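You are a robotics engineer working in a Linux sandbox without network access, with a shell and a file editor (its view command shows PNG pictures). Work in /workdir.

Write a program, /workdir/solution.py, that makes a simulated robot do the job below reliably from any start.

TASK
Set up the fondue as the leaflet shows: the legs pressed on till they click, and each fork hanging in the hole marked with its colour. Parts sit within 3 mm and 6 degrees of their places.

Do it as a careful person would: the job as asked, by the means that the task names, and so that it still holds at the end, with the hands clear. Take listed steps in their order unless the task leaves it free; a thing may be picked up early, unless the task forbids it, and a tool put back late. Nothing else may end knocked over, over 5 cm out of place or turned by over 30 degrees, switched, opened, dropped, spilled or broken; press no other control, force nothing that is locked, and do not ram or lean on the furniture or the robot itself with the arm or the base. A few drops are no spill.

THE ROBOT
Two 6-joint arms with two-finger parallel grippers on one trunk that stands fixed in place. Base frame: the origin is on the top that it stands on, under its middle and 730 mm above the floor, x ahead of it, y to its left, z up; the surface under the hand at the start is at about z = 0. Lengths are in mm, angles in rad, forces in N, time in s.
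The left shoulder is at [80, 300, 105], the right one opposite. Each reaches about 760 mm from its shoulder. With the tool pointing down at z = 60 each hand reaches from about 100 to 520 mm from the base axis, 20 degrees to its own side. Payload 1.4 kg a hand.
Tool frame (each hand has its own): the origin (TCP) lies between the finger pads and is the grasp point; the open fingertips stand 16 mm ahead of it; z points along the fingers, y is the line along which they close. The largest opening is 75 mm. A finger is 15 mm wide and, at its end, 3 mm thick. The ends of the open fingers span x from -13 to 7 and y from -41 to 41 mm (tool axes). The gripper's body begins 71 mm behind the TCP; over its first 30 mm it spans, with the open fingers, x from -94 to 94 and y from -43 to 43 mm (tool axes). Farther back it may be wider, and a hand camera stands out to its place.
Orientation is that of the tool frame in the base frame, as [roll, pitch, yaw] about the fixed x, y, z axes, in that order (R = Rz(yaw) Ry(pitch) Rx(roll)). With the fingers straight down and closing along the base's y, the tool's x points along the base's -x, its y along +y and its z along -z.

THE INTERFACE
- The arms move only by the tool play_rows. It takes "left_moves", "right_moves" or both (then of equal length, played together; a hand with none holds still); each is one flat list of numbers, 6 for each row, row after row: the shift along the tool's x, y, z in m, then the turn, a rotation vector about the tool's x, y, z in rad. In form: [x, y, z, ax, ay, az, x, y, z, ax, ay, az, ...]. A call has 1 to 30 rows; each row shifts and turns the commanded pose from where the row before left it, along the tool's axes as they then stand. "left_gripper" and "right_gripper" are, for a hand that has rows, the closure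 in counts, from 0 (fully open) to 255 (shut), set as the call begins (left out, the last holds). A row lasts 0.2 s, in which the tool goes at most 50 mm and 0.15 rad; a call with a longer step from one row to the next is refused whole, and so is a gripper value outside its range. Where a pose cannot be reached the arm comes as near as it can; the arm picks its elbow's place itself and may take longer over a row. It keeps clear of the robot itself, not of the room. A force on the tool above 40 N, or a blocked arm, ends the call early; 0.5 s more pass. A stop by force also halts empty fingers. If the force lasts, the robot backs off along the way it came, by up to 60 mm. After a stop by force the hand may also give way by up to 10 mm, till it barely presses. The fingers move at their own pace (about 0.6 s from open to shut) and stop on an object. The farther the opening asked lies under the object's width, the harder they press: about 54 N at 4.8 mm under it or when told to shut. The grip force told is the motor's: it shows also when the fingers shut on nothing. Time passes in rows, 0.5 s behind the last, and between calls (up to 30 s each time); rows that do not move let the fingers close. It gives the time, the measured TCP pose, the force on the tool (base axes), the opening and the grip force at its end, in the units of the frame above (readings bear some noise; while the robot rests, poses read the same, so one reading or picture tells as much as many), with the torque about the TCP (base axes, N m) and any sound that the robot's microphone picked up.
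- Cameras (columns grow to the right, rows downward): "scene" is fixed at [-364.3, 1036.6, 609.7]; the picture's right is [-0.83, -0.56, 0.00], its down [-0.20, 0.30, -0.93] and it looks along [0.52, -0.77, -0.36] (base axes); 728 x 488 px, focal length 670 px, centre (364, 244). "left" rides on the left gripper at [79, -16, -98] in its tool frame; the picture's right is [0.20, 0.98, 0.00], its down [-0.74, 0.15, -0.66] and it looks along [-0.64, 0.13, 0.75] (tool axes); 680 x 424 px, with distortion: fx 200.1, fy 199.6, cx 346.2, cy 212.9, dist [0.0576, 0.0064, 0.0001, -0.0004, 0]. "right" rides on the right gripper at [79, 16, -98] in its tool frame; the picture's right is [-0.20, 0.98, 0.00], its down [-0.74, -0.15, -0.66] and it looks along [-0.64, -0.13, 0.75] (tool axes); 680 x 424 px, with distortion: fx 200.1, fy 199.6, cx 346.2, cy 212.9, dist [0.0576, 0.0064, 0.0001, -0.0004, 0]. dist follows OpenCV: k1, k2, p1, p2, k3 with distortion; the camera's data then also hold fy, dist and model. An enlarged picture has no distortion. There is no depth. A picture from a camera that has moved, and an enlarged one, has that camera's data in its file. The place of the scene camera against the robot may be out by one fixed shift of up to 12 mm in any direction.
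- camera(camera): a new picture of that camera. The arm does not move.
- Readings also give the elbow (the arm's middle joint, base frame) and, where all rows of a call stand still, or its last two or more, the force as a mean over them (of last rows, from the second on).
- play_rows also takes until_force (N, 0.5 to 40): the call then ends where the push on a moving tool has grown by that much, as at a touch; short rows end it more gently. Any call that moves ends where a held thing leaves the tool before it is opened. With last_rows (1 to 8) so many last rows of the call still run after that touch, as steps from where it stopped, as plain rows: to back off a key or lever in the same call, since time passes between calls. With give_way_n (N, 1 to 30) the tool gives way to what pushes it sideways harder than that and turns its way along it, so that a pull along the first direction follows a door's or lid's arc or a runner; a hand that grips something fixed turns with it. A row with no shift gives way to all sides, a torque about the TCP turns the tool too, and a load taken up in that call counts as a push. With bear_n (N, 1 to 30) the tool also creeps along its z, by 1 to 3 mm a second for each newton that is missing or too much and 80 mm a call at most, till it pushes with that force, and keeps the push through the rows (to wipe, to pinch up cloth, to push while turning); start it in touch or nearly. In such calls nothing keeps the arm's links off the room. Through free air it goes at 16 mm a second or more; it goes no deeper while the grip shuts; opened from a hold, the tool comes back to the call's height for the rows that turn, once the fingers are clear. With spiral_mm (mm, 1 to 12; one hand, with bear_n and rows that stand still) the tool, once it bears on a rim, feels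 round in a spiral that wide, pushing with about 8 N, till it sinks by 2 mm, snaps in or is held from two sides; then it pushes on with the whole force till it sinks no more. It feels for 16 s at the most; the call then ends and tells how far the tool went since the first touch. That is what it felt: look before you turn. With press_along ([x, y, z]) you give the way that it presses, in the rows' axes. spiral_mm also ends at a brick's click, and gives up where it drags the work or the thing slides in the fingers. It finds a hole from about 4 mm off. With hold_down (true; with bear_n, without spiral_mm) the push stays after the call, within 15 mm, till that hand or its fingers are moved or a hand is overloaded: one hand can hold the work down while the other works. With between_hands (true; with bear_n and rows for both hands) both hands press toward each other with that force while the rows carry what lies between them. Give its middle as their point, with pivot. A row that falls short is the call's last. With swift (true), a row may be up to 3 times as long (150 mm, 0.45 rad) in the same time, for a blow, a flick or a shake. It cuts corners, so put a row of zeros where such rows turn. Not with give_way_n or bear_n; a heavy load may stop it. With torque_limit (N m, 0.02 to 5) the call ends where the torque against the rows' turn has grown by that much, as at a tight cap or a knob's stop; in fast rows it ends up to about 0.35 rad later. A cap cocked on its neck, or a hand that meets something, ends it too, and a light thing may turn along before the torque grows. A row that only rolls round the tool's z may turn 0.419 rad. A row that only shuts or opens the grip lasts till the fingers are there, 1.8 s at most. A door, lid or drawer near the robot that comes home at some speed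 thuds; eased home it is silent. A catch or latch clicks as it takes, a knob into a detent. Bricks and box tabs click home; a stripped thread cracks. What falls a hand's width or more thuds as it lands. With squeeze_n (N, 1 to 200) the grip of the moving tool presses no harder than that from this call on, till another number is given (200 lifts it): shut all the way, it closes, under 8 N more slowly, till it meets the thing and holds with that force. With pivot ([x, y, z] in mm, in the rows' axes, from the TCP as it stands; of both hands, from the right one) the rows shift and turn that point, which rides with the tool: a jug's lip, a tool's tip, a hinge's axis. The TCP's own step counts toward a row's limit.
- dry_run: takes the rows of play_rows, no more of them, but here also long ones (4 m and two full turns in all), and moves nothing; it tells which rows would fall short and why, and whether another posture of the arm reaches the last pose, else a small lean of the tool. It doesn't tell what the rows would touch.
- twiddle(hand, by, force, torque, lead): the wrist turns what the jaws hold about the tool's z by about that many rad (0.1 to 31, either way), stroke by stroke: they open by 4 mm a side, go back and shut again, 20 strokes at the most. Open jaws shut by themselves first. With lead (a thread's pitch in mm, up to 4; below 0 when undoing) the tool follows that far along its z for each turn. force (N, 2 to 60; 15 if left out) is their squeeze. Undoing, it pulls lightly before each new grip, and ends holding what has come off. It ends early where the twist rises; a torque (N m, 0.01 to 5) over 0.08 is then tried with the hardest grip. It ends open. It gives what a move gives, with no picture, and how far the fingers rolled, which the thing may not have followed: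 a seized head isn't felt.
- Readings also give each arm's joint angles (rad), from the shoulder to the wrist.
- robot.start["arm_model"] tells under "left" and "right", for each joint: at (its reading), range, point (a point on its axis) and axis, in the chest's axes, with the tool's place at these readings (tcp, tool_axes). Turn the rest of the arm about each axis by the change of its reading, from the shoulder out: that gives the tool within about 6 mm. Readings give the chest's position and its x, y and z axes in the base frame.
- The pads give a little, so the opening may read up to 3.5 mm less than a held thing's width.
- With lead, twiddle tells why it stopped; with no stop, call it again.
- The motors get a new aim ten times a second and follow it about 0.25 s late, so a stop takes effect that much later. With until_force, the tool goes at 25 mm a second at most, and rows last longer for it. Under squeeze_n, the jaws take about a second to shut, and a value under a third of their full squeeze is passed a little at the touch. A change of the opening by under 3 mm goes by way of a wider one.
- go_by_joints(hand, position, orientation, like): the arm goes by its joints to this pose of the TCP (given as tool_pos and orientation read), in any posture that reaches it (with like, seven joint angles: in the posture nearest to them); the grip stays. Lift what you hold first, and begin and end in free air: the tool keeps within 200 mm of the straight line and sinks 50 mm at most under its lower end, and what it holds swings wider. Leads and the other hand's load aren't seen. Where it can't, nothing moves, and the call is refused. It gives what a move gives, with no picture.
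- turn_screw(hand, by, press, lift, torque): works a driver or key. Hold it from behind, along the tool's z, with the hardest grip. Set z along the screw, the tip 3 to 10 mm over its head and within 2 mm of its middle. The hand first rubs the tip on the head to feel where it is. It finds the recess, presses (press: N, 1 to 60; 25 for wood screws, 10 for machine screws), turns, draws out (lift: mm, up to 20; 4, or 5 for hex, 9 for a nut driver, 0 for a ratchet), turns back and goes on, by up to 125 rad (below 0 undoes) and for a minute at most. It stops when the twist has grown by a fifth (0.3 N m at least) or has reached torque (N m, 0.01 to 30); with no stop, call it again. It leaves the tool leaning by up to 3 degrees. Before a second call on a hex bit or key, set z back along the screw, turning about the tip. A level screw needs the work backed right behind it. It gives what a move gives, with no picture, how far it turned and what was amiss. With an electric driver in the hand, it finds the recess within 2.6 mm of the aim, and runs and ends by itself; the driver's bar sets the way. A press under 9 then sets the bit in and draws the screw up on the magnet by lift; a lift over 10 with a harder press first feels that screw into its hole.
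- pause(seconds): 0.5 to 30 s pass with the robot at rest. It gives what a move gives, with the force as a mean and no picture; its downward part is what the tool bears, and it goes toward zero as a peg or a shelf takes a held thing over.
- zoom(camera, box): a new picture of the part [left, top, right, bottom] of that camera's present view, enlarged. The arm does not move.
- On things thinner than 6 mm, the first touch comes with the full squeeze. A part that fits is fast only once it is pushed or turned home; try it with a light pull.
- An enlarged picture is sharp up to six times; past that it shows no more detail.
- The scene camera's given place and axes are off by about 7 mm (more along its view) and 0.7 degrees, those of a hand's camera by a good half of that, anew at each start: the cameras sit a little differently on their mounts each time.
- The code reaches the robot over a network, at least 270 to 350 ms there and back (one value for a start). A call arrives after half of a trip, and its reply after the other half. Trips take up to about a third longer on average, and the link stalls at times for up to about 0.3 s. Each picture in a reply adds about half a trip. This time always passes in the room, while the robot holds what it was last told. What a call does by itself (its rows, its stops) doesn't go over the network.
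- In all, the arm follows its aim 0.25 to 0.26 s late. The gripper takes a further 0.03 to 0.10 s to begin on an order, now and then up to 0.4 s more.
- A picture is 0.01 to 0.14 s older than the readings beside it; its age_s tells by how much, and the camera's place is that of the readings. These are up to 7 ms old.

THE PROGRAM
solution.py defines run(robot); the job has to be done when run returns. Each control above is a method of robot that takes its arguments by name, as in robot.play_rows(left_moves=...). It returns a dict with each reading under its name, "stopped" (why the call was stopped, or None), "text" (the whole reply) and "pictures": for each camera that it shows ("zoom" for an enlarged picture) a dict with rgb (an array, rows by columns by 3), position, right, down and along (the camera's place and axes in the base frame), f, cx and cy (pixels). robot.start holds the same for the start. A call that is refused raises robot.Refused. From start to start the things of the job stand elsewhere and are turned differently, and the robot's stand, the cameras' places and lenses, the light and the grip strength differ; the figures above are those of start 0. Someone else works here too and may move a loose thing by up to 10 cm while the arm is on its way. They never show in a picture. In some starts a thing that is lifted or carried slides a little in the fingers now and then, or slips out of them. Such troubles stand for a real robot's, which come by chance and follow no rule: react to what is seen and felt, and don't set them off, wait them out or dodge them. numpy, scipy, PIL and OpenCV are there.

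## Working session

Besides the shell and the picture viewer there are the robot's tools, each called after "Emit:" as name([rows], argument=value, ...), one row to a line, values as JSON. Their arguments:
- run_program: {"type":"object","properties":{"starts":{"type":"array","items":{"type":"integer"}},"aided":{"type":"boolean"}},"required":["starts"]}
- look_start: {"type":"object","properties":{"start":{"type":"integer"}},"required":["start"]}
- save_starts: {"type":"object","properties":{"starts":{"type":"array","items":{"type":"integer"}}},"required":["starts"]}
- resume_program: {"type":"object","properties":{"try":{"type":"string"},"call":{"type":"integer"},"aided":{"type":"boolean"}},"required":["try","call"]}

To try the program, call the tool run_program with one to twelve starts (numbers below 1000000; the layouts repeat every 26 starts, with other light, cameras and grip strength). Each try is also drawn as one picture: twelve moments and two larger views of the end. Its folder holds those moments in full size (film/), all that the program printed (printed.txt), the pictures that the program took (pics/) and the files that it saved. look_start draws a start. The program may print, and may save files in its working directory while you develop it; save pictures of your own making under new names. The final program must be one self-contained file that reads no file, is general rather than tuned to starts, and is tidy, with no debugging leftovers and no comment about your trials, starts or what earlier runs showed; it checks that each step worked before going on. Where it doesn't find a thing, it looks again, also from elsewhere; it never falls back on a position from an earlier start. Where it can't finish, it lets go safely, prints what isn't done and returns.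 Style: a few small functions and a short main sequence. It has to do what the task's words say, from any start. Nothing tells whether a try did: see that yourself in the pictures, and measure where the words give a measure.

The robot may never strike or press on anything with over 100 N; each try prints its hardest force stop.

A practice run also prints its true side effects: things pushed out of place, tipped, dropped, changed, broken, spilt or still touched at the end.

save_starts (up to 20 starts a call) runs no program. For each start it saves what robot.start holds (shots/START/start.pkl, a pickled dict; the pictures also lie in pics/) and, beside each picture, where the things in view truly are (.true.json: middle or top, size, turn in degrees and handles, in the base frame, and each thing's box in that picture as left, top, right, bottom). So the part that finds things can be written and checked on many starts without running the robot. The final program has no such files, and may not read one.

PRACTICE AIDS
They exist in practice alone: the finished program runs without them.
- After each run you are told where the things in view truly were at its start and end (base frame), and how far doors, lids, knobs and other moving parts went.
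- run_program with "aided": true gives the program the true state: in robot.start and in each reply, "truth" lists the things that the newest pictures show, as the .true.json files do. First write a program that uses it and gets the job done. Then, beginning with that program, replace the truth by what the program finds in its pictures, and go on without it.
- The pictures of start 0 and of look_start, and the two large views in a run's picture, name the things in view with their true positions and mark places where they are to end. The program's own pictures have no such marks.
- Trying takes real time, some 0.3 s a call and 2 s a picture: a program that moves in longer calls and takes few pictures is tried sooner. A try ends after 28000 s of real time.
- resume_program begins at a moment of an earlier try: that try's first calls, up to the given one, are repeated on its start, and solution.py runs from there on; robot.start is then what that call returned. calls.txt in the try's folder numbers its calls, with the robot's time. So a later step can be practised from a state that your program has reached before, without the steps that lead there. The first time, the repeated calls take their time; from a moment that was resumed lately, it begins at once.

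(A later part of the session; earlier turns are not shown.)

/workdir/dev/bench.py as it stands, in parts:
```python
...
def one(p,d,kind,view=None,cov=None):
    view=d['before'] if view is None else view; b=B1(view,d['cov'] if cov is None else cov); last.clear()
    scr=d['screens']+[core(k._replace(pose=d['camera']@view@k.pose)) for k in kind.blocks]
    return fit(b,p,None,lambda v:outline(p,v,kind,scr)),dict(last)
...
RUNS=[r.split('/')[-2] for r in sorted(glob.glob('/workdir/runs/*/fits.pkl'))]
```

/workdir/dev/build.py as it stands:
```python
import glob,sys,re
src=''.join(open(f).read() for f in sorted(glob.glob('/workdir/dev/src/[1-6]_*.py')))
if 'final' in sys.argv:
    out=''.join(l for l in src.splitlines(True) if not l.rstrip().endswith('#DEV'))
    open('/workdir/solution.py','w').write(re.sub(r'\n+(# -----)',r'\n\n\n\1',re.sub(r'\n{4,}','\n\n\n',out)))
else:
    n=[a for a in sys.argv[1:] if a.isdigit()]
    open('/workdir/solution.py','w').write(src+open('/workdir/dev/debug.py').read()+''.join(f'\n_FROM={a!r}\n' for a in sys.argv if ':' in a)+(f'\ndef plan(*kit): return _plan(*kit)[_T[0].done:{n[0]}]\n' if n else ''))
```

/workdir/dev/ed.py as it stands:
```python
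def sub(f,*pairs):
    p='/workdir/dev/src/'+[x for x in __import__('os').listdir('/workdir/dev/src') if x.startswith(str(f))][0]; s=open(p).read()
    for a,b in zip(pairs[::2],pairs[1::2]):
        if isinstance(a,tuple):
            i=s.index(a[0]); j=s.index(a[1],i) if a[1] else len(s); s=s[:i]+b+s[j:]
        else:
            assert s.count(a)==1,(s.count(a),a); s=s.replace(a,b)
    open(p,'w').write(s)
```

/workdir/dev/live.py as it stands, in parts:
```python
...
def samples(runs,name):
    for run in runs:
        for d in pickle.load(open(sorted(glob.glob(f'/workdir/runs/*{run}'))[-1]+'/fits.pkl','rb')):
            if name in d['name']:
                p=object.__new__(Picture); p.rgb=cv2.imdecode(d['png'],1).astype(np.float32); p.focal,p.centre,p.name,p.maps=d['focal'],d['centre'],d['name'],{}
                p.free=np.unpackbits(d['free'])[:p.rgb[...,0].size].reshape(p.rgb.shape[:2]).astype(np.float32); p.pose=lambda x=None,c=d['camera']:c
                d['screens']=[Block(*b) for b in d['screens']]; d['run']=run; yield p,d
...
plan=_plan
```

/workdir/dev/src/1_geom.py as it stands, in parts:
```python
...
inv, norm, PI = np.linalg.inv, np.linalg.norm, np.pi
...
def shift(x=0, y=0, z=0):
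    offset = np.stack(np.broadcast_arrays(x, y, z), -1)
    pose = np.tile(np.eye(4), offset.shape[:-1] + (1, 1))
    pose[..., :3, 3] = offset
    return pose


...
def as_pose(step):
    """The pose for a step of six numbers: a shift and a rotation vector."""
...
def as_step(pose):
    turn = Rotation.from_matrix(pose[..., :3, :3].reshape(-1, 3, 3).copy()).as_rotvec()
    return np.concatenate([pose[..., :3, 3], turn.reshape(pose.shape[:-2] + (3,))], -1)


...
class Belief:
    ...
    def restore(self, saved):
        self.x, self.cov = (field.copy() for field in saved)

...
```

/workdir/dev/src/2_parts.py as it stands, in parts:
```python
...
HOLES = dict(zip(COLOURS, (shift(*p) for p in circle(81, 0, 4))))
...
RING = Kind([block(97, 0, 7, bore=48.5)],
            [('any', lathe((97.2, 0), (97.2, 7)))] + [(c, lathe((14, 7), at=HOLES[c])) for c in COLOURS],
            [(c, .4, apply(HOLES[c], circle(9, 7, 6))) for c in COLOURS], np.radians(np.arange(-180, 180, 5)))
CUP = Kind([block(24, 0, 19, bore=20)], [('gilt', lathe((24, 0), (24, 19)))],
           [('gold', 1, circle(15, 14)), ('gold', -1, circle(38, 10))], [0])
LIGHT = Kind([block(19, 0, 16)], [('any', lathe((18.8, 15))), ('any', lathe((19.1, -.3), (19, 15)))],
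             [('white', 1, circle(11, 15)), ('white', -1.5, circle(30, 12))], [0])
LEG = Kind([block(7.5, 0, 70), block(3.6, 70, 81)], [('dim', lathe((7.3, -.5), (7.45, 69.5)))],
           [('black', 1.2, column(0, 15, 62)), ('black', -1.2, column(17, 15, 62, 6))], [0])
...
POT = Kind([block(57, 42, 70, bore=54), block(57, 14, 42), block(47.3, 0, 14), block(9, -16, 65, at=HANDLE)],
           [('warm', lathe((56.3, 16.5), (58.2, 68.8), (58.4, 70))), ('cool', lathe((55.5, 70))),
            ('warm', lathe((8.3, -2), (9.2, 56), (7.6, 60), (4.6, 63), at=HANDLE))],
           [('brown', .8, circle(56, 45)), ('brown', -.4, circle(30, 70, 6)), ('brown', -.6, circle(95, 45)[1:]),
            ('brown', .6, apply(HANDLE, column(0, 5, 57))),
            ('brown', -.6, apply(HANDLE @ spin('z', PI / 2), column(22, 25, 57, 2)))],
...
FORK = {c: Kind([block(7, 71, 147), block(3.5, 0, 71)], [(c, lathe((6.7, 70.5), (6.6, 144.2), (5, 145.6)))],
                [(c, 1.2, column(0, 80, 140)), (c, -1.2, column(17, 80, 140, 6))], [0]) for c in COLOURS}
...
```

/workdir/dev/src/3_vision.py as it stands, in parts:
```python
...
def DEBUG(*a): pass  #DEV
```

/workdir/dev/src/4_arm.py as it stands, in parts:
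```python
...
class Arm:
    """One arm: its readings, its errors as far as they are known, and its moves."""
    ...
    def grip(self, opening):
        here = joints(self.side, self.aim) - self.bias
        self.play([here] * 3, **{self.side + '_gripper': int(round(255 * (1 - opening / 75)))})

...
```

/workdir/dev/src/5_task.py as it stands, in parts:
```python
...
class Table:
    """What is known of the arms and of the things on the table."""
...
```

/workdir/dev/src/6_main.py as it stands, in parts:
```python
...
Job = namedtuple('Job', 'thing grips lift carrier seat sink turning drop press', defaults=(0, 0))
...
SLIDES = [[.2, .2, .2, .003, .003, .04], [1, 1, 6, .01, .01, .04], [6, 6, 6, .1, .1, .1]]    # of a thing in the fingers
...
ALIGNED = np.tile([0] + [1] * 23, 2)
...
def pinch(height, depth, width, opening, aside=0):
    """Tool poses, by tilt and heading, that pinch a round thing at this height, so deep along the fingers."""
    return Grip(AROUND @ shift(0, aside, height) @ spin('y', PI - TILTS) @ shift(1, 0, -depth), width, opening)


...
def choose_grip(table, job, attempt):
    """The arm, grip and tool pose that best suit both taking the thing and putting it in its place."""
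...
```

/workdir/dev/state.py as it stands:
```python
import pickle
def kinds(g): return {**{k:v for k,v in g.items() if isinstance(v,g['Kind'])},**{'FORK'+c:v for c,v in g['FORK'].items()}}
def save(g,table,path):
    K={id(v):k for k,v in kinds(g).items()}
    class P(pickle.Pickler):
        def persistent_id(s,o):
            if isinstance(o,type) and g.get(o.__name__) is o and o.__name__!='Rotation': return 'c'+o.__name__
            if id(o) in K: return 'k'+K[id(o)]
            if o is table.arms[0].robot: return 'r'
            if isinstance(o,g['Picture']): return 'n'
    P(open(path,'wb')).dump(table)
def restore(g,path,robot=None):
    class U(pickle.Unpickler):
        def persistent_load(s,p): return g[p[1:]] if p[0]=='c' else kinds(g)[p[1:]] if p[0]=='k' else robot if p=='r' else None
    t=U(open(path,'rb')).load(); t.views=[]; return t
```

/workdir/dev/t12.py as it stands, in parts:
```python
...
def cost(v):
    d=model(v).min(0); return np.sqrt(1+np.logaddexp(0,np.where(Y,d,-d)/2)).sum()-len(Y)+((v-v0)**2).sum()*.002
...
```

```bash
cd /workdir/dev; cat > b8.py <<'E'
from bench import *
import itertools,collections
R=[r for r in RUNS if r.startswith('026')]; rng=np.random.default_rng(0)
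for name,kind in (('leg',LEG),('cup',CUP),('tea',LIGHT),('red fork',FORK['red']),('pot',POT),('ring',RING)):
    S=list(itertools.islice((s for s in samples(R,name) if s[1]['held'] and s[1]['ok'] and not(name=='leg' and s[1]['run'][-2:] in('62','75'))),0,400,6 if name=='leg' else 2))[:14]
    for label,f in (('none',lambda:np.zeros(6)),('z',lambda:np.r_[0,0,rng.choice([-1,1])*rng.uniform(3,10),0,0,0]),('all',lambda:rng.normal(size=6)*[4,4,4,.06,.06,.06])):
        ch=collections.Counter(); err=[]
        for p,d in S:
            v=d['view']@as_pose(f()); res=[one(p,d,kind,v,np.diag(np.square(s))+np.diag(np.square([.3,.3,.3,.004,.004,.004]))) for s in SLIDES]
            k=np.argmax([e*.87**i for i,(e,_) in enumerate(res)]); ch[k if res[k][0]>0 else -1]+=1; e=as_step(inv(d['view'])@res[k][1]['view']); err.append([norm(e[:2]),abs(e[2])])
        print(name,label,dict(ch),np.percentile(err,[50,85,100],axis=0).T.ravel(),flush=True)
E
python3 b8.py & cat > t24.py <<'E'
from live import *
import live
Arm.reaches=lambda s,t:True; Table.park=lambda s,a:None; Arm.grip=lambda s,o:None
live.DEBUG=lambda *a:print(a[1][0],a[2],a[3][5:],end=' | ')
for run in sorted(glob.glob('/workdir/runs/026*')):
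    print(); print(run[-2:],end=' ')
    for f in sorted(glob.glob(run+'/state_*'),key=lambda f:int(f.split('_')[-2]))[8:]:
        t=state.restore(vars(live),f); choose_grip(t,plan(*t.kit)[t.done],0)
E
python3 t24.py > o.txt; wait; cat o.txt
```

```text
leg none {0: 14} [0.1 0.1 0.1 0.  0.1 0.1]
leg z {1: 13, 0: 1} [0.2 0.3 1.2 0.2 0.4 2.3]
leg all {2: 8, 1: 5, 0: 1} [1.6 3.  3.8 1.8 4.8 5.2]
cup none {0: 14} [0.1 0.1 0.1 0.  0.1 0.1]
cup z {1: 14} [0.2 0.3 0.4 0.2 0.3 0.5]
cup all {2: 10, 1: 4} [0.4 1.  1.2 0.4 1.1 2.6]
tea none {0: 14} [0.1 0.1 0.1 0.1 0.1 0.1]
tea z {1: 13, 0: 1} [0.3 0.6 1.4 0.4 0.8 2.3]
tea all {2: 14} [0.5 1.1 1.3 0.6 1.5 2.5]
red fork none {0: 4} [0.1 0.2 0.2 0.1 0.1 0.1]
red fork z {1: 4} [1.1 1.9 2.  1.8 2.9 3. ]
red fork all {2: 2, 1: 2} [ 6.5 10.4 12.1  6.1  7.9  9.1]
pot none {0: 14} [0.1 0.2 0.2 0.1 0.6 1.1]
pot z {1: 13, 0: 1} [0.2 0.4 0.6 0.1 0.5 2. ]
pot all {2: 11, 1: 3} [0.3 1.6 4.6 0.5 1.3 3.2]
ring none {0: 14} [1.3 1.5 1.5 1.  1.  1. ]
ring z {1: 13, -1: 1} [1.4 1.6 1.7 1.1 1.1 1.1]
ring all {2: 11, 1: 3} [1.6 1.7 2.  1.1 1.9 4.2]

53 l (8, 44) 3.75 | l (8, 44) 3.47 | l (8, 40) 3.88 | r (8, 9) 3.20 | 
56 
57 r (8, 3) 4.46 | r (8, 3) 6.55 | r (8, 8) 4.47 | r (8, 7) 3.35 | 
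58 
59 r (8, 11) 4.23 | l (9, 44) 5.75 | 
60 l (8, 44) 3.77 | l (8, 44) 3.70 | l (8, 40) 4.09 | 
61 r (8, 4) 3.90 | l (9, 45) 5.37 | l (8, 41) 3.60 | r (8, 8) 3.03 | 
62 
63 l (8, 44) 4.25 | l (8, 43) 4.31 | l (8, 40) 4.31 | r (8, 9) 3.29 | 
64 l (8, 44) 4.19 | l (9, 45) 5.10 | l (8, 40) 4.14 | r (8, 8) 3.16 | 
66 r (8, 44) 3.91 | r (8, 43) 4.86 | r (8, 42) 3.75 | r (8, 43) 4.45 | 
75 
```

```bash
cd /workdir/dev; cat > e.py <<'E'
from ed import sub
sub(6,"[1, 1, 6, .01, .01, .04]","[.4, .4, 6, .006, .006, .04]",
('    return jobs + [Job(forks','def set_up'),'''    grips = [pinch(height, 4, 14, 40) for height in (134, 120, 106)]
    return jobs + [Job(forks[c], grips, 86, ring, HOLES[c] @ shift(z=-64), 71, ALIGNED)
                   for c in ('blue', 'green', 'yellow', 'red')]


''',"DEBUG(' grip', arm.side, best, 'cost %.2f' % cost[best])","DEBUG(' grip', arm.side, best, 'cost %.2f h%.0f' % (cost[best], grip.holds[5, 0, 2, 3]))")
E
python3 e.py; time python3 t24.py
```

```text
53 l (8, 44) 3.75 h138 | l (8, 44) 3.47 h138 | l (8, 40) 3.88 h138 | r (8, 9) 3.20 h138 | 
56 
57 r (8, 3) 4.46 h138 | r (8, 3) 6.55 h138 | r (8, 8) 4.47 h138 | r (8, 7) 3.35 h138 | 
58 
59 r (8, 11) 4.23 h138 | l (9, 45) 5.58 h124 | 
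60 l (8, 44) 3.77 h138 | l (8, 44) 3.70 h138 | l (8, 40) 4.09 h138 | 
61 r (8, 4) 3.90 h138 | l (9, 45) 5.37 h138 | l (8, 41) 3.60 h138 | r (7, 9) 2.76 h124 | 
62 
63 l (8, 44) 4.25 h138 | l (8, 45) 3.97 h124 | l (8, 40) 4.31 h138 | r (8, 9) 3.29 h138 | 
64 l (8, 44) 4.19 h138 | l (8, 44) 4.83 h124 | l (8, 40) 4.14 h138 | r (8, 8) 3.16 h138 | 
66 r (8, 44) 3.91 h138 | r (8, 45) 4.70 h124 | r (8, 42) 3.75 h138 | r (8, 43) 4.45 h138 | 
75 
real	0m8.040s
user	0m7.918s
sys	0m0.284s
```

```bash
cd /workdir/dev; sed -i 's/(134, 120, 106)/(134, 120)/' src/6_main.py; python3 build.py; (for i in $(seq 200); do free -m | awk 'NR==2{print $3}'; sleep 10; done > mem.txt 2>&1 &)
```

```text
(no output)
```

Emit:
run_program(starts=[82,91,93,94,95,96,97,98,99,100,102,103], aided=true)

```text
start 82: the program ran to its end; ended at 1146 s after 631 calls; force stops 0; side effects: none; picture: runs/027_start82/film.png
truly, at the start (base frame, mm): fondue board middle [270.0, 110.0, 14.0], turned -90.0 degrees; burner cup middle [133.0, -150.0, 10.0], turned -104.0 degrees; tea light middle [297.0, -188.0, 8.0], turned 138.0 degrees; pot ring middle [262.0, 334.0, 18.0], turned -83.0 degrees; fondue pot middle [430.0, -227.0, 35.0], turned 99.0 degrees; fondue fork middle [312.0, -40.0, 89.0], turned -90.0 degrees; fondue fork middle [356.0, -40.0, 89.0], turned -90.0 degrees; fondue fork middle [268.0, -40.0, 89.0], turned -90.0 degrees; fondue leg middle [225.0, 522.0, 53.0], turned -98.0 degrees; fondue leg middle [271.0, 516.0, 53.0], turned -98.0 degrees; fondue leg middle [316.0, 510.0, 53.0], turned -98.0 degrees; fondue leg middle [362.0, 504.0, 53.0], turned -98.0 degrees; ring rest middle [262.0, 334.0, 7.0], turned -83.0 degrees; leaflet middle [588.0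, 181.0, 133.0], turned -103.0 degrees; sample sign middle [390.0, -495.0, 20.0], turned -90.0 degrees; peg board middle [294.0, 513.0, 10.0], turned -8.0 degrees
truly, at the end (base frame, mm): fondue board middle [269.0, 110.0, 14.0], turned -90.0 degrees; burner cup middle [269.0, 111.0, 21.0], turned -67.0 degrees; tea light middle [269.0, 110.0, 28.0], turned 176.0 degrees; pot ring middle [271.0, 110.0, 90.0], turned -90.0 degrees; fondue pot middle [243.0, 85.0, 114.0], turned -136.0 degrees; fondue fork middle [312.0, -40.0, 89.0], turned -90.0 degrees; fondue fork middle [224.0, -40.0, 89.0], turned -90.0 degrees; fondue fork middle [533.0, -49.0, 7.0], turned -107.0 degrees; fondue fork middle [189.0, 111.0, 96.0], turned -91.0 degrees; fondue leg middle [318.0, 158.0, 57.0], turned -128.0 degrees; fondue leg middle [222.0, 159.0, 57.0], turned -131.0 degrees; fondue leg middle [221.0, 62.0, 57.0], turned -150.0 degrees; fondue leg middle [317.0, 62.0, 57.0], turned -149.0 degrees; light bulb middle [245.0, 605.0, 43.0], turned -90.0 degrees; peg board middle [293.0, 513.0, 10.0], turned -7.0 degrees; lamp slat middle [404.0, 590.0, 71.0], turned 0.0 degrees
pot: it is not where it was
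pot: the board is not where it was
green fork: it does not go into its seat
green fork: it does not go into its seat
green fork: it does not go into its seat
green fork: it is not where it was
green fork: no grip suits it
green fork: no grip suits it
green fork: no grip suits it
green fork: no grip suits it
green fork: no grip suits it
Not done: green fork, yellow fork, red fork
real 1547s cpu 111s

start 91: the program ran to its end; ended at 1780 s after 954 calls; force stops 0; side effects: none; picture: runs/027_start91/film.png
truly, at the start (base frame, mm): fondue board middle [300.0, 8.0, 14.0], turned -95.0 degrees; burner cup middle [30.0, -113.0, 10.0], turned 143.0 degrees; tea light middle [148.0, -249.0, 8.0], turned 73.0 degrees; pot ring middle [337.0, 230.0, 18.0], turned -89.0 degrees; fondue pot middle [353.0, -379.0, 35.0], turned -163.0 degrees; fondue fork middle [319.0, -153.0, 89.0], turned -93.0 degrees; fondue fork middle [231.0, -149.0, 89.0], turned -93.0 degrees; fondue fork middle [363.0, -155.0, 89.0], turned -93.0 degrees; fondue fork middle [275.0, -151.0, 89.0], turned -93.0 degrees; fondue leg middle [287.0, 378.0, 53.0], turned -73.0 degrees; fondue leg middle [331.0, 391.0, 53.0], turned -73.0 degrees; fondue leg middle [375.0, 405.0, 53.0], turned -73.0 degrees; fondue leg middle [419.0, 418.0, 53.0], turned -73.0 degrees; ring rest middle [337.0, 230.0, 7.0], turned -89.0 degrees; peg board middle [353.0, 398.0, 10.0], turned 17.0 degrees; fork holder middle [297.0, -152.0, 43.0], turned -3.0 degrees
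truly, at the end (base frame, mm): fondue board middle [300.0, 8.0, 14.0], turned -95.0 degrees; pot ring middle [301.0, 8.0, 90.0], turned -95.0 degrees; fondue pot middle [328.0, -23.0, 114.0], turned -50.0 degrees; fondue fork middle [319.0, -153.0, 89.0], turned -93.0 degrees; fondue fork middle [231.0, -149.0, 89.0], turned -89.0 degrees; fondue fork middle [309.0, 89.0, 96.0], turned -90.0 degrees; fondue fork middle [220.0, 16.0, 96.0], turned -95.0 degrees; fondue leg middle [352.0, 52.0, 57.0], turned -127.0 degrees; fondue leg middle [256.0, 61.0, 57.0], turned -135.0 degrees; fondue leg middle [248.0, -35.0, 57.0], turned -156.0 degrees; fondue leg middle [343.0, -44.0, 57.0], turned -134.0 degrees; light bulb middle [245.0, 505.0, 43.0], turned -90.0 degrees; lamp slat middle [404.0, 490.0, 71.0], turned 0.0 degrees; lamp slat middle [404.0, 528.0, 71.0], turned 0.0 degrees; bulb block middle [245.0, 505.0, 11.0], turned -90.0 degrees; lamp slat middle [404.0, 566.0, 71.0], turned 0.0 degrees
leg: it does not go into its seat
leg: it does not go into its seat
pot: the board is not where it was
pot: the board is not where it was
yellow fork: it does not go into its seat
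yellow fork: it does not go into its seat
yellow fork: it does not go into its seat
yellow fork: it does not go into its seat
yellow fork: it does not go into its seat
yellow fork: it does not go into its seat
yellow fork: it does not go into its seat
yellow fork: it does not go into its seat
yellow fork: it does not go into its seat
Not done: yellow fork, red fork
real 2737s cpu 159s

start 93: the program ran to its end; ended at 1932 s after 1014 calls; force stops 0; side effects: none; picture: runs/027_start93/film.png
truly, at the start (base frame, mm): fondue board middle [254.0, 43.0, 14.0], turned -88.0 degrees; burner cup middle [-13.0, -235.0, 10.0], turned -177.0 degrees; tea light middle [164.0, -134.0, 8.0], turned -180.0 degrees; pot ring middle [359.0, 291.0, 18.0], turned -85.0 degrees; fondue pot middle [364.0, -279.0, 35.0], turned -138.0 degrees; fondue fork middle [338.0, -107.0, 89.0], turned -90.0 degrees; fondue fork middle [250.0, -107.0, 89.0], turned -90.0 degrees; fondue fork middle [382.0, -107.0, 89.0], turned -90.0 degrees; fondue fork middle [294.0, -107.0, 89.0], turned -90.0 degrees; fondue leg middle [292.0, 472.0, 53.0], turned -98.0 degrees; fondue leg middle [338.0, 465.0, 53.0], turned -98.0 degrees; fondue leg middle [383.0, 458.0, 53.0], turned -98.0 degrees; fondue leg middle [429.0, 452.0, 53.0], turned -98.0 degrees; light bulb middle [245.0, 555.0, 43.0], turned -90.0 degrees; bulb block middle [245.0, 555.0, 11.0], turned -90.0 degrees; locking plate middle [235.0, 675.0, 9.0], turned -90.0 degrees
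truly, at the end (base frame, mm): fondue board middle [253.0, 44.0, 14.0], turned -88.0 degrees; pot ring middle [253.0, 45.0, 90.0], turned -88.0 degrees; fondue pot middle [282.0, 18.0, 114.0], turned -43.0 degrees; fondue fork middle [338.0, -107.0, 89.0], turned -90.0 degrees; fondue fork middle [255.0, -150.0, 7.0], turned 13.0 degrees; fondue fork middle [251.0, 126.0, 96.0], turned -84.0 degrees; fondue fork middle [172.0, 42.0, 96.0], turned -86.0 degrees; fondue leg middle [299.0, 94.0, 57.0], turned -147.0 degrees; fondue leg middle [203.0, 90.0, 57.0], turned -149.0 degrees; fondue leg middle [207.0, -6.0, 57.0], turned -171.0 degrees; fondue leg middle [303.0, -3.0, 57.0], turned -170.0 degrees; light bulb middle [245.0, 555.0, 43.0], turned -90.0 degrees; lamp slat middle [404.0, 540.0, 71.0], turned 0.0 degrees; lamp slat middle [404.0, 578.0, 71.0], turned 0.0 degrees; bulb block middle [245.0, 555.0, 11.0], turned -90.0 degrees; peg board middle [360.0, 462.0, 10.0], turned -8.0 degrees
tea light: it does not go into its seat
leg: it does not go into its seat
pot: the board is not where it was
pot: the board is not where it was
blue fork: it does not go into its seat
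green fork: something is in the way
yellow fork: the board is not where it was
yellow fork: it does not come in line
yellow fork: it does not come in line
yellow fork: something is in the way
yellow fork: it does not come in line
yellow fork: it does not go into its seat
yellow fork: it does not come in line
yellow fork: it does not go into its seat
yellow fork: it does not come in line
Not done: yellow fork, red fork
real 2912s cpu 159s

start 94: the program ran to its end; ended at 1423 s after 755 calls; force stops 0; side effects: fork holder tipped; picture: runs/027_start94/film.png
truly, at the start (base frame, mm): fondue board middle [288.0, 112.0, 14.0], turned -89.0 degrees; burner cup middle [113.0, -95.0, 10.0], turned 69.0 degrees; tea light middle [180.0, -269.0, 8.0], turned -11.0 degrees; pot ring middle [283.0, 332.0, 18.0], turned -94.0 degrees; fondue pot middle [403.0, -225.0, 35.0], turned 94.0 degrees; fondue fork middle [304.0, -39.0, 89.0], turned -90.0 degrees; fondue fork middle [216.0, -39.0, 89.0], turned -90.0 degrees; fondue fork middle [348.0, -39.0, 89.0], turned -90.0 degrees; fondue fork middle [260.0, -39.0, 89.0], turned -90.0 degrees; fondue leg middle [259.0, 476.0, 53.0], turned -79.0 degrees; fondue leg middle [304.0, 485.0, 53.0], turned -79.0 degrees; fondue leg middle [349.0, 493.0, 53.0], turned -79.0 degrees; fondue leg middle [395.0, 502.0, 53.0], turned -79.0 degrees; light bulb middle [245.0, 605.0, 43.0], turned -90.0 degrees; bulb block middle [245.0, 605.0, 11.0], turned -90.0 degrees; locking plate middle [235.0, 725.0, 9.0], turned -90.0 degrees
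truly, at the end (base frame, mm): fondue board middle [287.0, 112.0, 14.0], turned -89.0 degrees; burner cup middle [286.0, 111.0, 21.0], turned 111.0 degrees; pot ring middle [288.0, 112.0, 90.0], turned -89.0 degrees; fondue pot middle [316.0, 82.0, 114.0], turned -45.0 degrees; fondue fork middle [303.0, -169.0, 10.0], turned 0.0 degrees; fondue fork middle [211.0, -148.0, 10.0], turned 4.0 degrees; fondue fork middle [343.0, -147.0, 10.0], turned 2.0 degrees; fondue fork middle [258.0, -196.0, 7.0], turned 158.0 degrees; fondue leg middle [334.0, 160.0, 57.0], turned -131.0 degrees; fondue leg middle [238.0, 159.0, 57.0], turned -143.0 degrees; fondue leg middle [239.0, 63.0, 57.0], turned -126.0 degrees; fondue leg middle [335.0, 64.0, 57.0], turned -135.0 degrees; light bulb middle [245.0, 605.0, 43.0], turned -90.0 degrees; peg board middle [326.0, 489.0, 10.0], turned 11.0 degrees; lamp slat middle [404.0, 590.0, 71.0], turned 0.0 degrees; lamp slat middle [404.0, 628.0, 71.0], turned 0.0 degrees
leg: it does not go into its seat
pot: the board is not where it was
blue fork: it does not go into its seat
blue fork: it does not go into its seat
blue fork: it does not go into its seat
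blue fork: it does not go into its seat
blue fork: it does not go into its seat
blue fork: it does not go into its seat
blue fork: it is not where it was
blue fork: it is not where it was
blue fork: no grip suits it
Not done: blue fork, green fork, yellow fork, red fork
real 2174s cpu 135s

start 95: the program ran to its end; ended at 2150 s after 1111 calls; force stops 0; side effects: none; picture: runs/027_start95/film.png
truly, at the start (base frame, mm): fondue board middle [270.0, 110.0, 14.0], turned -90.0 degrees; burner cup middle [36.0, -109.0, 10.0], turned 32.0 degrees; tea light middle [205.0, -303.0, 8.0], turned -3.0 degrees; pot ring middle [310.0, 331.0, 18.0], turned -89.0 degrees; fondue pot middle [360.0, -266.0, 35.0], turned -81.0 degrees; fondue fork middle [248.0, -69.0, 89.0], turned -101.0 degrees; fondue fork middle [162.0, -53.0, 89.0], turned -101.0 degrees; fondue fork middle [292.0, -78.0, 89.0], turned -101.0 degrees; fondue fork middle [205.0, -61.0, 89.0], turned -101.0 degrees; fondue leg middle [87.0, 500.0, 53.0], turned -101.0 degrees; fondue leg middle [132.0, 491.0, 53.0], turned -101.0 degrees; fondue leg middle [178.0, 482.0, 53.0], turned -101.0 degrees; fondue leg middle [223.0, 474.0, 53.0], turned -101.0 degrees; ring rest middle [310.0, 331.0, 7.0], turned -89.0 degrees; sample sign middle [390.0, -495.0, 20.0], turned -90.0 degrees; medium trivet bar middle [170.0, -440.0, 9.0], turned 0.0 degrees
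truly, at the end (base frame, mm): fondue board middle [270.0, 110.0, 14.0], turned -90.0 degrees; pot ring middle [270.0, 110.0, 90.0], turned -91.0 degrees; fondue pot middle [299.0, 84.0, 114.0], turned -45.0 degrees; fondue fork middle [248.0, -69.0, 89.0], turned -101.0 degrees; fondue fork middle [152.0, 82.0, 7.0], turned -164.0 degrees; fondue fork middle [272.0, 191.0, 96.0], turned -90.0 degrees; fondue fork middle [189.0, 111.0, 96.0], turned -90.0 degrees; fondue leg middle [222.0, 158.0, 57.0], turned 89.0 degrees; fondue leg middle [222.0, 62.0, 57.0], turned -153.0 degrees; fondue leg middle [318.0, 61.0, 57.0], turned -168.0 degrees; light bulb middle [245.0, 605.0, 43.0], turned -90.0 degrees; lamp slat middle [404.0, 590.0, 71.0], turned 0.0 degrees; long trivet bar middle [170.0, -485.0, 9.0], turned 0.0 degrees; lamp slat middle [404.0, 628.0, 71.0], turned 0.0 degrees; medium trivet bar middle [170.0, -530.0, 9.0], turned 0.0 degrees; sample sign middle [390.0, -495.0, 20.0], turned -90.0 degrees
pot: it does not go into its seat
pot: it does not go into its seat
pot: it does not go into its seat
pot: the board is not where it was
green fork: it does not go into its seat
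green fork: it does not go into its seat
green fork: it does not go into its seat
green fork: it does not go into its seat
yellow fork: it does not go into its seat
yellow fork: it does not come in line
yellow fork: it does not go into its seat
yellow fork: it does not go into its seat
yellow fork: it does not go into its seat
yellow fork: it does not go into its seat
yellow fork: it does not go into its seat
yellow fork: it does not go into its seat
yellow fork: it does not go into its seat
Not done: yellow fork, red fork
real 3257s cpu 197s

start 96: the program ran to its end; ended at 1284 s after 657 calls; force stops 0; side effects: none; picture: runs/027_start96/film.png
truly, at the start (base frame, mm): fondue board middle [269.0, 14.0, 14.0], turned -92.0 degrees; burner cup middle [448.0, 86.0, 10.0], turned -88.0 degrees; tea light middle [135.0, -197.0, 8.0], turned -94.0 degrees; pot ring middle [297.0, 244.0, 18.0], turned -92.0 degrees; fondue pot middle [418.0, -314.0, 35.0], turned 15.0 degrees; fondue fork middle [338.0, -142.0, 89.0], turned -87.0 degrees; fondue fork middle [250.0, -147.0, 89.0], turned -87.0 degrees; fondue fork middle [382.0, -140.0, 89.0], turned -87.0 degrees; fondue fork middle [294.0, -145.0, 89.0], turned -87.0 degrees; fondue leg middle [269.0, 400.0, 53.0], turned -82.0 degrees; fondue leg middle [314.0, 406.0, 53.0], turned -82.0 degrees; fondue leg middle [360.0, 412.0, 53.0], turned -82.0 degrees; fondue leg middle [406.0, 419.0, 53.0], turned -82.0 degrees; locking plate middle [235.0, 625.0, 9.0], turned -90.0 degrees; light bulb middle [245.0, 505.0, 43.0], turned -90.0 degrees; bulb block middle [245.0, 505.0, 11.0], turned -90.0 degrees
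truly, at the end (base frame, mm): fondue board middle [269.0, 14.0, 14.0], turned -93.0 degrees; burner cup middle [268.0, 14.0, 21.0], turned -131.0 degrees; pot ring middle [270.0, 14.0, 90.0], turned -93.0 degrees; fondue pot middle [298.0, -15.0, 114.0], turned -48.0 degrees; fondue fork middle [338.0, -142.0, 89.0], turned -87.0 degrees; fondue fork middle [251.0, -147.0, 89.0], turned -87.0 degrees; fondue fork middle [386.0, -67.0, 7.0], turned 100.0 degrees; fondue fork middle [189.0, 18.0, 96.0], turned -95.0 degrees; fondue leg middle [319.0, 60.0, 57.0], turned -140.0 degrees; fondue leg middle [223.0, 65.0, 57.0], turned -154.0 degrees; fondue leg middle [219.0, -32.0, 57.0], turned -151.0 degrees; fondue leg middle [315.0, -36.0, 57.0], turned -155.0 degrees; light bulb middle [245.0, 505.0, 43.0], turned -90.0 degrees; lamp slat middle [404.0, 490.0, 71.0], turned 0.0 degrees; lamp slat middle [404.0, 528.0, 71.0], turned 0.0 degrees; bulb block middle [245.0, 505.0, 11.0], turned -90.0 degrees
pot: the board is not where it was
green fork: it does not go into its seat
green fork: it does not go into its seat
green fork: it does not go into its seat
green fork: it is not where it was
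green fork: no grip suits it
green fork: no grip suits it
green fork: no grip suits it
green fork: no grip suits it
green fork: no grip suits it
Not done: green fork, yellow fork, red fork
real 1733s cpu 111s

start 97: the program ran to its end; ended at 1438 s after 776 calls; force stops 0; side effects: none; picture: runs/027_start97/film.png
truly, at the start (base frame, mm): fondue board middle [270.0, 10.0, 14.0], turned -90.0 degrees; burner cup middle [271.0, -375.0, 10.0], turned 167.0 degrees; tea light middle [164.0, -147.0, 8.0], turned 56.0 degrees; pot ring middle [285.0, 231.0, 18.0], turned -89.0 degrees; fondue pot middle [498.0, -317.0, 35.0], turned -25.0 degrees; fondue fork middle [393.0, -152.0, 89.0], turned -79.0 degrees; fondue fork middle [307.0, -168.0, 89.0], turned -79.0 degrees; fondue fork middle [437.0, -143.0, 89.0], turned -79.0 degrees; fondue fork middle [350.0, -160.0, 89.0], turned -79.0 degrees; fondue leg middle [206.0, 401.0, 53.0], turned -82.0 degrees; fondue leg middle [251.0, 408.0, 53.0], turned -82.0 degrees; fondue leg middle [297.0, 414.0, 53.0], turned -82.0 degrees; fondue leg middle [342.0, 421.0, 53.0], turned -82.0 degrees; locking plate middle [235.0, 625.0, 9.0], turned -90.0 degrees; light bulb middle [245.0, 505.0, 43.0], turned -90.0 degrees; fork holder middle [372.0, -156.0, 43.0], turned 11.0 degrees
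truly, at the end (base frame, mm): fondue board middle [270.0, 10.0, 14.0], turned -90.0 degrees; pot ring middle [271.0, 10.0, 90.0], turned -90.0 degrees; fondue pot middle [301.0, -16.0, 114.0], turned -44.0 degrees; fondue fork middle [271.0, -71.0, 96.0], turned -93.0 degrees; fondue fork middle [352.0, 10.0, 96.0], turned -91.0 degrees; fondue fork middle [271.0, 91.0, 96.0], turned -60.0 degrees; fondue fork middle [190.0, 10.0, 96.0], turned -91.0 degrees; fondue leg middle [318.0, 58.0, 57.0], turned 149.0 degrees; fondue leg middle [222.0, 59.0, 57.0], turned -143.0 degrees; fondue leg middle [222.0, -38.0, 57.0], turned -151.0 degrees; fondue leg middle [318.0, -38.0, 57.0], turned -144.0 degrees; light bulb middle [245.0, 505.0, 43.0], turned -90.0 degrees; lamp slat middle [404.0, 490.0, 71.0], turned 0.0 degrees; lamp slat middle [404.0, 528.0, 71.0], turned 0.0 degrees; lamp slat middle [404.0, 566.0, 71.0], turned 0.0 degrees; bulb block middle [245.0, 505.0, 11.0], turned -90.0 degrees
leg: it does not go into its seat
leg: it does not go into its seat
leg: it does not go into its seat
pot: the board is not where it was
The fondue is set up.
real 2255s cpu 125s

start 98: the program ran to its end; ended at 1282 s after 696 calls; force stops 0; side effects: none; picture: runs/027_start98/film.png
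truly, at the start (base frame, mm): fondue board middle [286.0, 112.0, 14.0], turned -90.0 degrees; burner cup middle [414.0, -96.0, 10.0], turned 1.0 degrees; tea light middle [158.0, -217.0, 8.0], turned 134.0 degrees; pot ring middle [288.0, 330.0, 18.0], turned -88.0 degrees; fondue pot middle [346.0, -286.0, 35.0], turned -135.0 degrees; fondue fork middle [239.0, -38.0, 89.0], turned -89.0 degrees; fondue fork middle [151.0, -39.0, 89.0], turned -89.0 degrees; fondue fork middle [283.0, -38.0, 89.0], turned -89.0 degrees; fondue fork middle [195.0, -38.0, 89.0], turned -89.0 degrees; fondue leg middle [138.0, 529.0, 53.0], turned -91.0 degrees; fondue leg middle [184.0, 528.0, 53.0], turned -91.0 degrees; fondue leg middle [230.0, 527.0, 53.0], turned -91.0 degrees; fondue leg middle [276.0, 526.0, 53.0], turned -91.0 degrees; ring rest middle [288.0, 330.0, 7.0], turned -88.0 degrees; sample sign middle [390.0, -495.0, 20.0], turned -90.0 degrees; leaflet middle [584.0, 112.0, 133.0], turned -81.0 degrees
truly, at the end (base frame, mm): fondue board middle [286.0, 112.0, 14.0], turned -90.0 degrees; pot ring middle [286.0, 113.0, 90.0], turned -89.0 degrees; fondue pot middle [314.0, 83.0, 114.0], turned -45.0 degrees; fondue fork middle [242.0, -37.0, 91.0], turned -89.0 degrees; fondue fork middle [151.0, -39.0, 89.0], turned -90.0 degrees; fondue fork middle [284.0, -38.0, 89.0], turned -89.0 degrees; fondue leg middle [237.0, 160.0, 57.0], turned -133.0 degrees; fondue leg middle [238.0, 63.0, 57.0], turned -137.0 degrees; fondue leg middle [334.0, 64.0, 57.0], turned -136.0 degrees; light bulb middle [245.0, 605.0, 43.0], turned -90.0 degrees; lamp slat middle [404.0, 590.0, 71.0], turned 0.0 degrees; peg board middle [207.0, 527.0, 10.0], turned -1.0 degrees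; sample sign middle [390.0, -495.0, 20.0], turned -90.0 degrees; long trivet bar middle [170.0, -485.0, 9.0], turned 0.0 degrees; lamp slat middle [404.0, 628.0, 71.0], turned 0.0 degrees; medium trivet bar middle [170.0, -440.0, 9.0], turned 0.0 degrees
pot: the board is not where it was
pot: the board is not where it was
blue fork: it does not go into its seat
blue fork: it does not go into its seat
blue fork: it does not go into its seat
blue fork: it is not where it was
blue fork: it is not where it was
blue fork: no grip suits it
blue fork: no grip suits it
blue fork: no grip suits it
blue fork: no grip suits it
Not done: blue fork, green fork, yellow fork, red fork
real 1722s cpu 121s

start 99: the program ran to its end; ended at 1435 s after 791 calls; force stops 0; side effects: none; picture: runs/027_start99/film.png
truly, at the start (base frame, mm): fondue board middle [296.0, 104.0, 14.0], turned -91.0 degrees; burner cup middle [85.0, -81.0, 10.0], turned -113.0 degrees; tea light middle [173.0, -165.0, 8.0], turned 119.0 degrees; pot ring middle [268.0, 334.0, 18.0], turned -97.0 degrees; fondue pot middle [392.0, -292.0, 35.0], turned -57.0 degrees; fondue fork middle [304.0, -66.0, 89.0], turned -101.0 degrees; fondue fork middle [217.0, -50.0, 89.0], turned -101.0 degrees; fondue fork middle [347.0, -74.0, 89.0], turned -101.0 degrees; fondue fork middle [260.0, -58.0, 89.0], turned -101.0 degrees; fondue leg middle [277.0, 484.0, 53.0], turned -89.0 degrees; fondue leg middle [323.0, 484.0, 53.0], turned -89.0 degrees; fondue leg middle [369.0, 485.0, 53.0], turned -89.0 degrees; fondue leg middle [415.0, 485.0, 53.0], turned -89.0 degrees; light bulb middle [245.0, 605.0, 43.0], turned -90.0 degrees; bulb block middle [245.0, 605.0, 11.0], turned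 -90.0 degrees; locking plate middle [235.0, 725.0, 9.0], turned -90.0 degrees
truly, at the end (base frame, mm): fondue board middle [296.0, 104.0, 14.0], turned -91.0 degrees; pot ring middle [297.0, 105.0, 90.0], turned -91.0 degrees; fondue pot middle [325.0, 74.0, 114.0], turned -46.0 degrees; fondue fork middle [305.0, -68.0, 90.0], turned -102.0 degrees; fondue fork middle [217.0, -50.0, 89.0], turned -97.0 degrees; fondue fork middle [347.0, -75.0, 89.0], turned -101.0 degrees; fondue fork middle [411.0, -30.0, 7.0], turned 180.0 degrees; fondue leg middle [345.0, 151.0, 57.0], turned -132.0 degrees; fondue leg middle [249.0, 153.0, 57.0], turned -137.0 degrees; fondue leg middle [247.0, 57.0, 57.0], turned -154.0 degrees; light bulb middle [245.0, 605.0, 43.0], turned -90.0 degrees; lamp slat middle [404.0, 590.0, 71.0], turned 0.0 degrees; peg board middle [346.0, 484.0, 10.0], turned 1.0 degrees; long trivet bar middle [170.0, -485.0, 9.0], turned 0.0 degrees; medium trivet bar middle [170.0, -440.0, 9.0], turned 0.0 degrees; sample sign middle [390.0, -495.0, 20.0], turned -90.0 degrees
cup: it is not where it was
pot: the board is not where it was
pot: the board is not where it was
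blue fork: it does not go into its seat
blue fork: it does not go into its seat
blue fork: it does not go into its seat
blue fork: it does not go into its seat
blue fork: it does not go into its seat
blue fork: it does not go into its seat
blue fork: it is not where it was
blue fork: no grip suits it
blue fork: no grip suits it
Not done: blue fork, green fork, yellow fork, red fork
real 2142s cpu 140s

start 100: the program ran to its end; ended at 1480 s after 793 calls; force stops 0; side effects: none; picture: runs/027_start100/film.png
truly, at the start (base frame, mm): fondue board middle [264.0, 4.0, 14.0], turned -87.0 degrees; burner cup middle [63.0, -105.0, 10.0], turned 163.0 degrees; tea light middle [136.0, -216.0, 8.0], turned -40.0 degrees; pot ring middle [239.0, 227.0, 18.0], turned -89.0 degrees; fondue pot middle [484.0, -341.0, 35.0], turned 146.0 degrees; fondue fork middle [366.0, -168.0, 89.0], turned -80.0 degrees; fondue fork middle [280.0, -184.0, 89.0], turned -80.0 degrees; fondue fork middle [409.0, -160.0, 89.0], turned -80.0 degrees; fondue fork middle [323.0, -176.0, 89.0], turned -80.0 degrees; fondue leg middle [320.0, 405.0, 53.0], turned -86.0 degrees; fondue leg middle [366.0, 408.0, 53.0], turned -86.0 degrees; fondue leg middle [412.0, 412.0, 53.0], turned -86.0 degrees; fondue leg middle [458.0, 415.0, 53.0], turned -86.0 degrees; fork holder middle [345.0, -172.0, 43.0], turned 10.0 degrees; peg board middle [389.0, 410.0, 10.0], turned 4.0 degrees; lamp slat middle [404.0, 490.0, 71.0], turned 0.0 degrees
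truly, at the end (base frame, mm): fondue board middle [264.0, 4.0, 14.0], turned -87.0 degrees; burner cup middle [263.0, 3.0, 21.0], turned 123.0 degrees; tea light middle [263.0, 4.0, 28.0], turned -8.0 degrees; pot ring middle [264.0, 5.0, 90.0], turned -87.0 degrees; fondue pot middle [294.0, -23.0, 114.0], turned -42.0 degrees; fondue fork middle [366.0, -168.0, 89.0], turned -80.0 degrees; fondue fork middle [280.0, -184.0, 89.0], turned -80.0 degrees; fondue fork middle [409.0, -160.0, 89.0], turned -80.0 degrees; fondue fork middle [286.0, -323.0, 7.0], turned 159.0 degrees; fondue leg middle [309.0, 55.0, 57.0], turned -138.0 degrees; fondue leg middle [213.0, 50.0, 57.0], turned -155.0 degrees; fondue leg middle [218.0, -46.0, 57.0], turned -154.0 degrees; fondue leg middle [314.0, -41.0, 57.0], turned -149.0 degrees; light bulb middle [245.0, 505.0, 43.0], turned -90.0 degrees; lamp slat middle [404.0, 490.0, 71.0], turned 0.0 degrees; lamp slat middle [404.0, 528.0, 71.0], turned 0.0 degrees
pot: the board is not where it was
pot: the board is not where it was
blue fork: it does not go into its seat
blue fork: it does not go into its seat
blue fork: it does not go into its seat
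blue fork: it does not go into its seat
blue fork: it does not go into its seat
blue fork: it does not go into its seat
blue fork: it does not go into its seat
blue fork: it does not go into its seat
blue fork: it does not go into its seat
blue fork: stopped in row 2 (right hand): the held thing left the tool; the commanded pose is now the measured one
Not done: blue fork, green fork, yellow fork, red fork
real 2303s cpu 153s

start 102: the program ran to its end; ended at 1114 s after 601 calls; force stops 0; side effects: none; picture: runs/027_start102/film.png
truly, at the start (base frame, mm): fondue board middle [260.0, 119.0, 14.0], turned -90.0 degrees; burner cup middle [256.0, -146.0, 10.0], turned 155.0 degrees; tea light middle [142.0, -187.0, 8.0], turned -162.0 degrees; pot ring middle [228.0, 341.0, 18.0], turned -97.0 degrees; fondue pot middle [347.0, -298.0, 35.0], turned -148.0 degrees; fondue fork middle [312.0, -40.0, 89.0], turned -90.0 degrees; fondue fork middle [224.0, -40.0, 89.0], turned -90.0 degrees; fondue fork middle [356.0, -40.0, 89.0], turned -90.0 degrees; fondue fork middle [268.0, -40.0, 89.0], turned -90.0 degrees; fondue leg middle [171.0, 499.0, 53.0], turned -91.0 degrees; fondue leg middle [217.0, 499.0, 53.0], turned -91.0 degrees; fondue leg middle [263.0, 498.0, 53.0], turned -91.0 degrees; fondue leg middle [309.0, 498.0, 53.0], turned -91.0 degrees; ring rest middle [228.0, 341.0, 7.0], turned -97.0 degrees; sample sign middle [390.0, -495.0, 20.0], turned -90.0 degrees; leaflet middle [578.0, 86.0, 133.0], turned -103.0 degrees
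truly, at the end (base frame, mm): fondue board middle [259.0, 119.0, 14.0], turned -90.0 degrees; pot ring middle [260.0, 119.0, 90.0], turned -90.0 degrees; fondue pot middle [290.0, 93.0, 114.0], turned -44.0 degrees; fondue fork middle [312.0, -40.0, 89.0], turned -90.0 degrees; fondue fork middle [224.0, -40.0, 89.0], turned -90.0 degrees; fondue fork middle [403.0, -152.0, 7.0], turned -136.0 degrees; fondue fork middle [179.0, 119.0, 96.0], turned -92.0 degrees; fondue leg middle [211.0, 71.0, 57.0], turned -152.0 degrees; fondue leg middle [307.0, 71.0, 57.0], turned -137.0 degrees; peg board middle [239.0, 498.0, 10.0], turned -1.0 degrees; lamp slat middle [404.0, 590.0, 71.0], turned 0.0 degrees; sample sign middle [390.0, -495.0, 20.0], turned -90.0 degrees; long trivet bar middle [170.0, -485.0, 9.0], turned 0.0 degrees; lamp slat middle [404.0, 628.0, 71.0], turned 0.0 degrees; medium trivet bar middle [170.0, -530.0, 9.0], turned 0.0 degrees; medium trivet bar middle [170.0, -440.0, 9.0], turned 0.0 degrees
pot: the board is not where it was
green fork: it does not go into its seat
green fork: it does not go into its seat
green fork: it does not go into its seat
green fork: it is not where it was
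green fork: no grip suits it
green fork: no grip suits it
green fork: no grip suits it
green fork: no grip suits it
green fork: no grip suits it
Not done: green fork, yellow fork, red fork
real 1494s cpu 113s

start 103: the program ran to its end; ended at 1486 s after 761 calls; force stops 0; side effects: none; picture: runs/027_start103/film.png
truly, at the start (base frame, mm): fondue board middle [270.0, 10.0, 14.0], turned -90.0 degrees; burner cup middle [156.0, -331.0, 10.0], turned 162.0 degrees; tea light middle [171.0, -239.0, 8.0], turned -83.0 degrees; pot ring middle [224.0, 223.0, 18.0], turned -89.0 degrees; fondue pot middle [327.0, -334.0, 35.0], turned 71.0 degrees; fondue fork middle [328.0, -154.0, 89.0], turned -90.0 degrees; fondue fork middle [240.0, -153.0, 89.0], turned -90.0 degrees; fondue fork middle [372.0, -154.0, 89.0], turned -90.0 degrees; fondue fork middle [284.0, -153.0, 89.0], turned -90.0 degrees; fondue leg middle [301.0, 394.0, 53.0], turned -88.0 degrees; fondue leg middle [347.0, 395.0, 53.0], turned -88.0 degrees; fondue leg middle [393.0, 396.0, 53.0], turned -88.0 degrees; fondue leg middle [439.0, 397.0, 53.0], turned -88.0 degrees; peg board middle [370.0, 396.0, 10.0], turned 2.0 degrees; fork holder middle [306.0, -154.0, 43.0], turned 0.0 degrees; lamp slat middle [404.0, 490.0, 71.0], turned 0.0 degrees
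truly, at the end (base frame, mm): fondue board middle [270.0, 10.0, 14.0], turned -90.0 degrees; pot ring middle [270.0, 11.0, 90.0], turned -90.0 degrees; fondue pot middle [298.0, -15.0, 114.0], turned -44.0 degrees; fondue fork middle [270.0, -70.0, 96.0], turned -90.0 degrees; fondue fork middle [352.0, 11.0, 96.0], turned -90.0 degrees; fondue fork middle [271.0, 92.0, 96.0], turned -96.0 degrees; fondue fork middle [190.0, 11.0, 96.0], turned -53.0 degrees; fondue leg middle [318.0, 59.0, 57.0], turned -145.0 degrees; fondue leg middle [222.0, 59.0, 57.0], turned -143.0 degrees; fondue leg middle [222.0, -38.0, 57.0], turned -173.0 degrees; fondue leg middle [318.0, -38.0, 57.0], turned -158.0 degrees; light bulb middle [245.0, 505.0, 43.0], turned -90.0 degrees; lamp slat middle [404.0, 490.0, 71.0], turned 0.0 degrees; lamp slat middle [404.0, 528.0, 71.0], turned 0.0 degrees; lamp slat middle [404.0, 566.0, 71.0], turned 0.0 degrees; bulb block middle [245.0, 505.0, 11.0], turned -90.0 degrees
blue fork: it does not go into its seat
blue fork: it does not go into its seat
green fork: it does not go into its seat
green fork: it does not go into its seat
The fondue is set up.
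real 2278s cpu 135s
```

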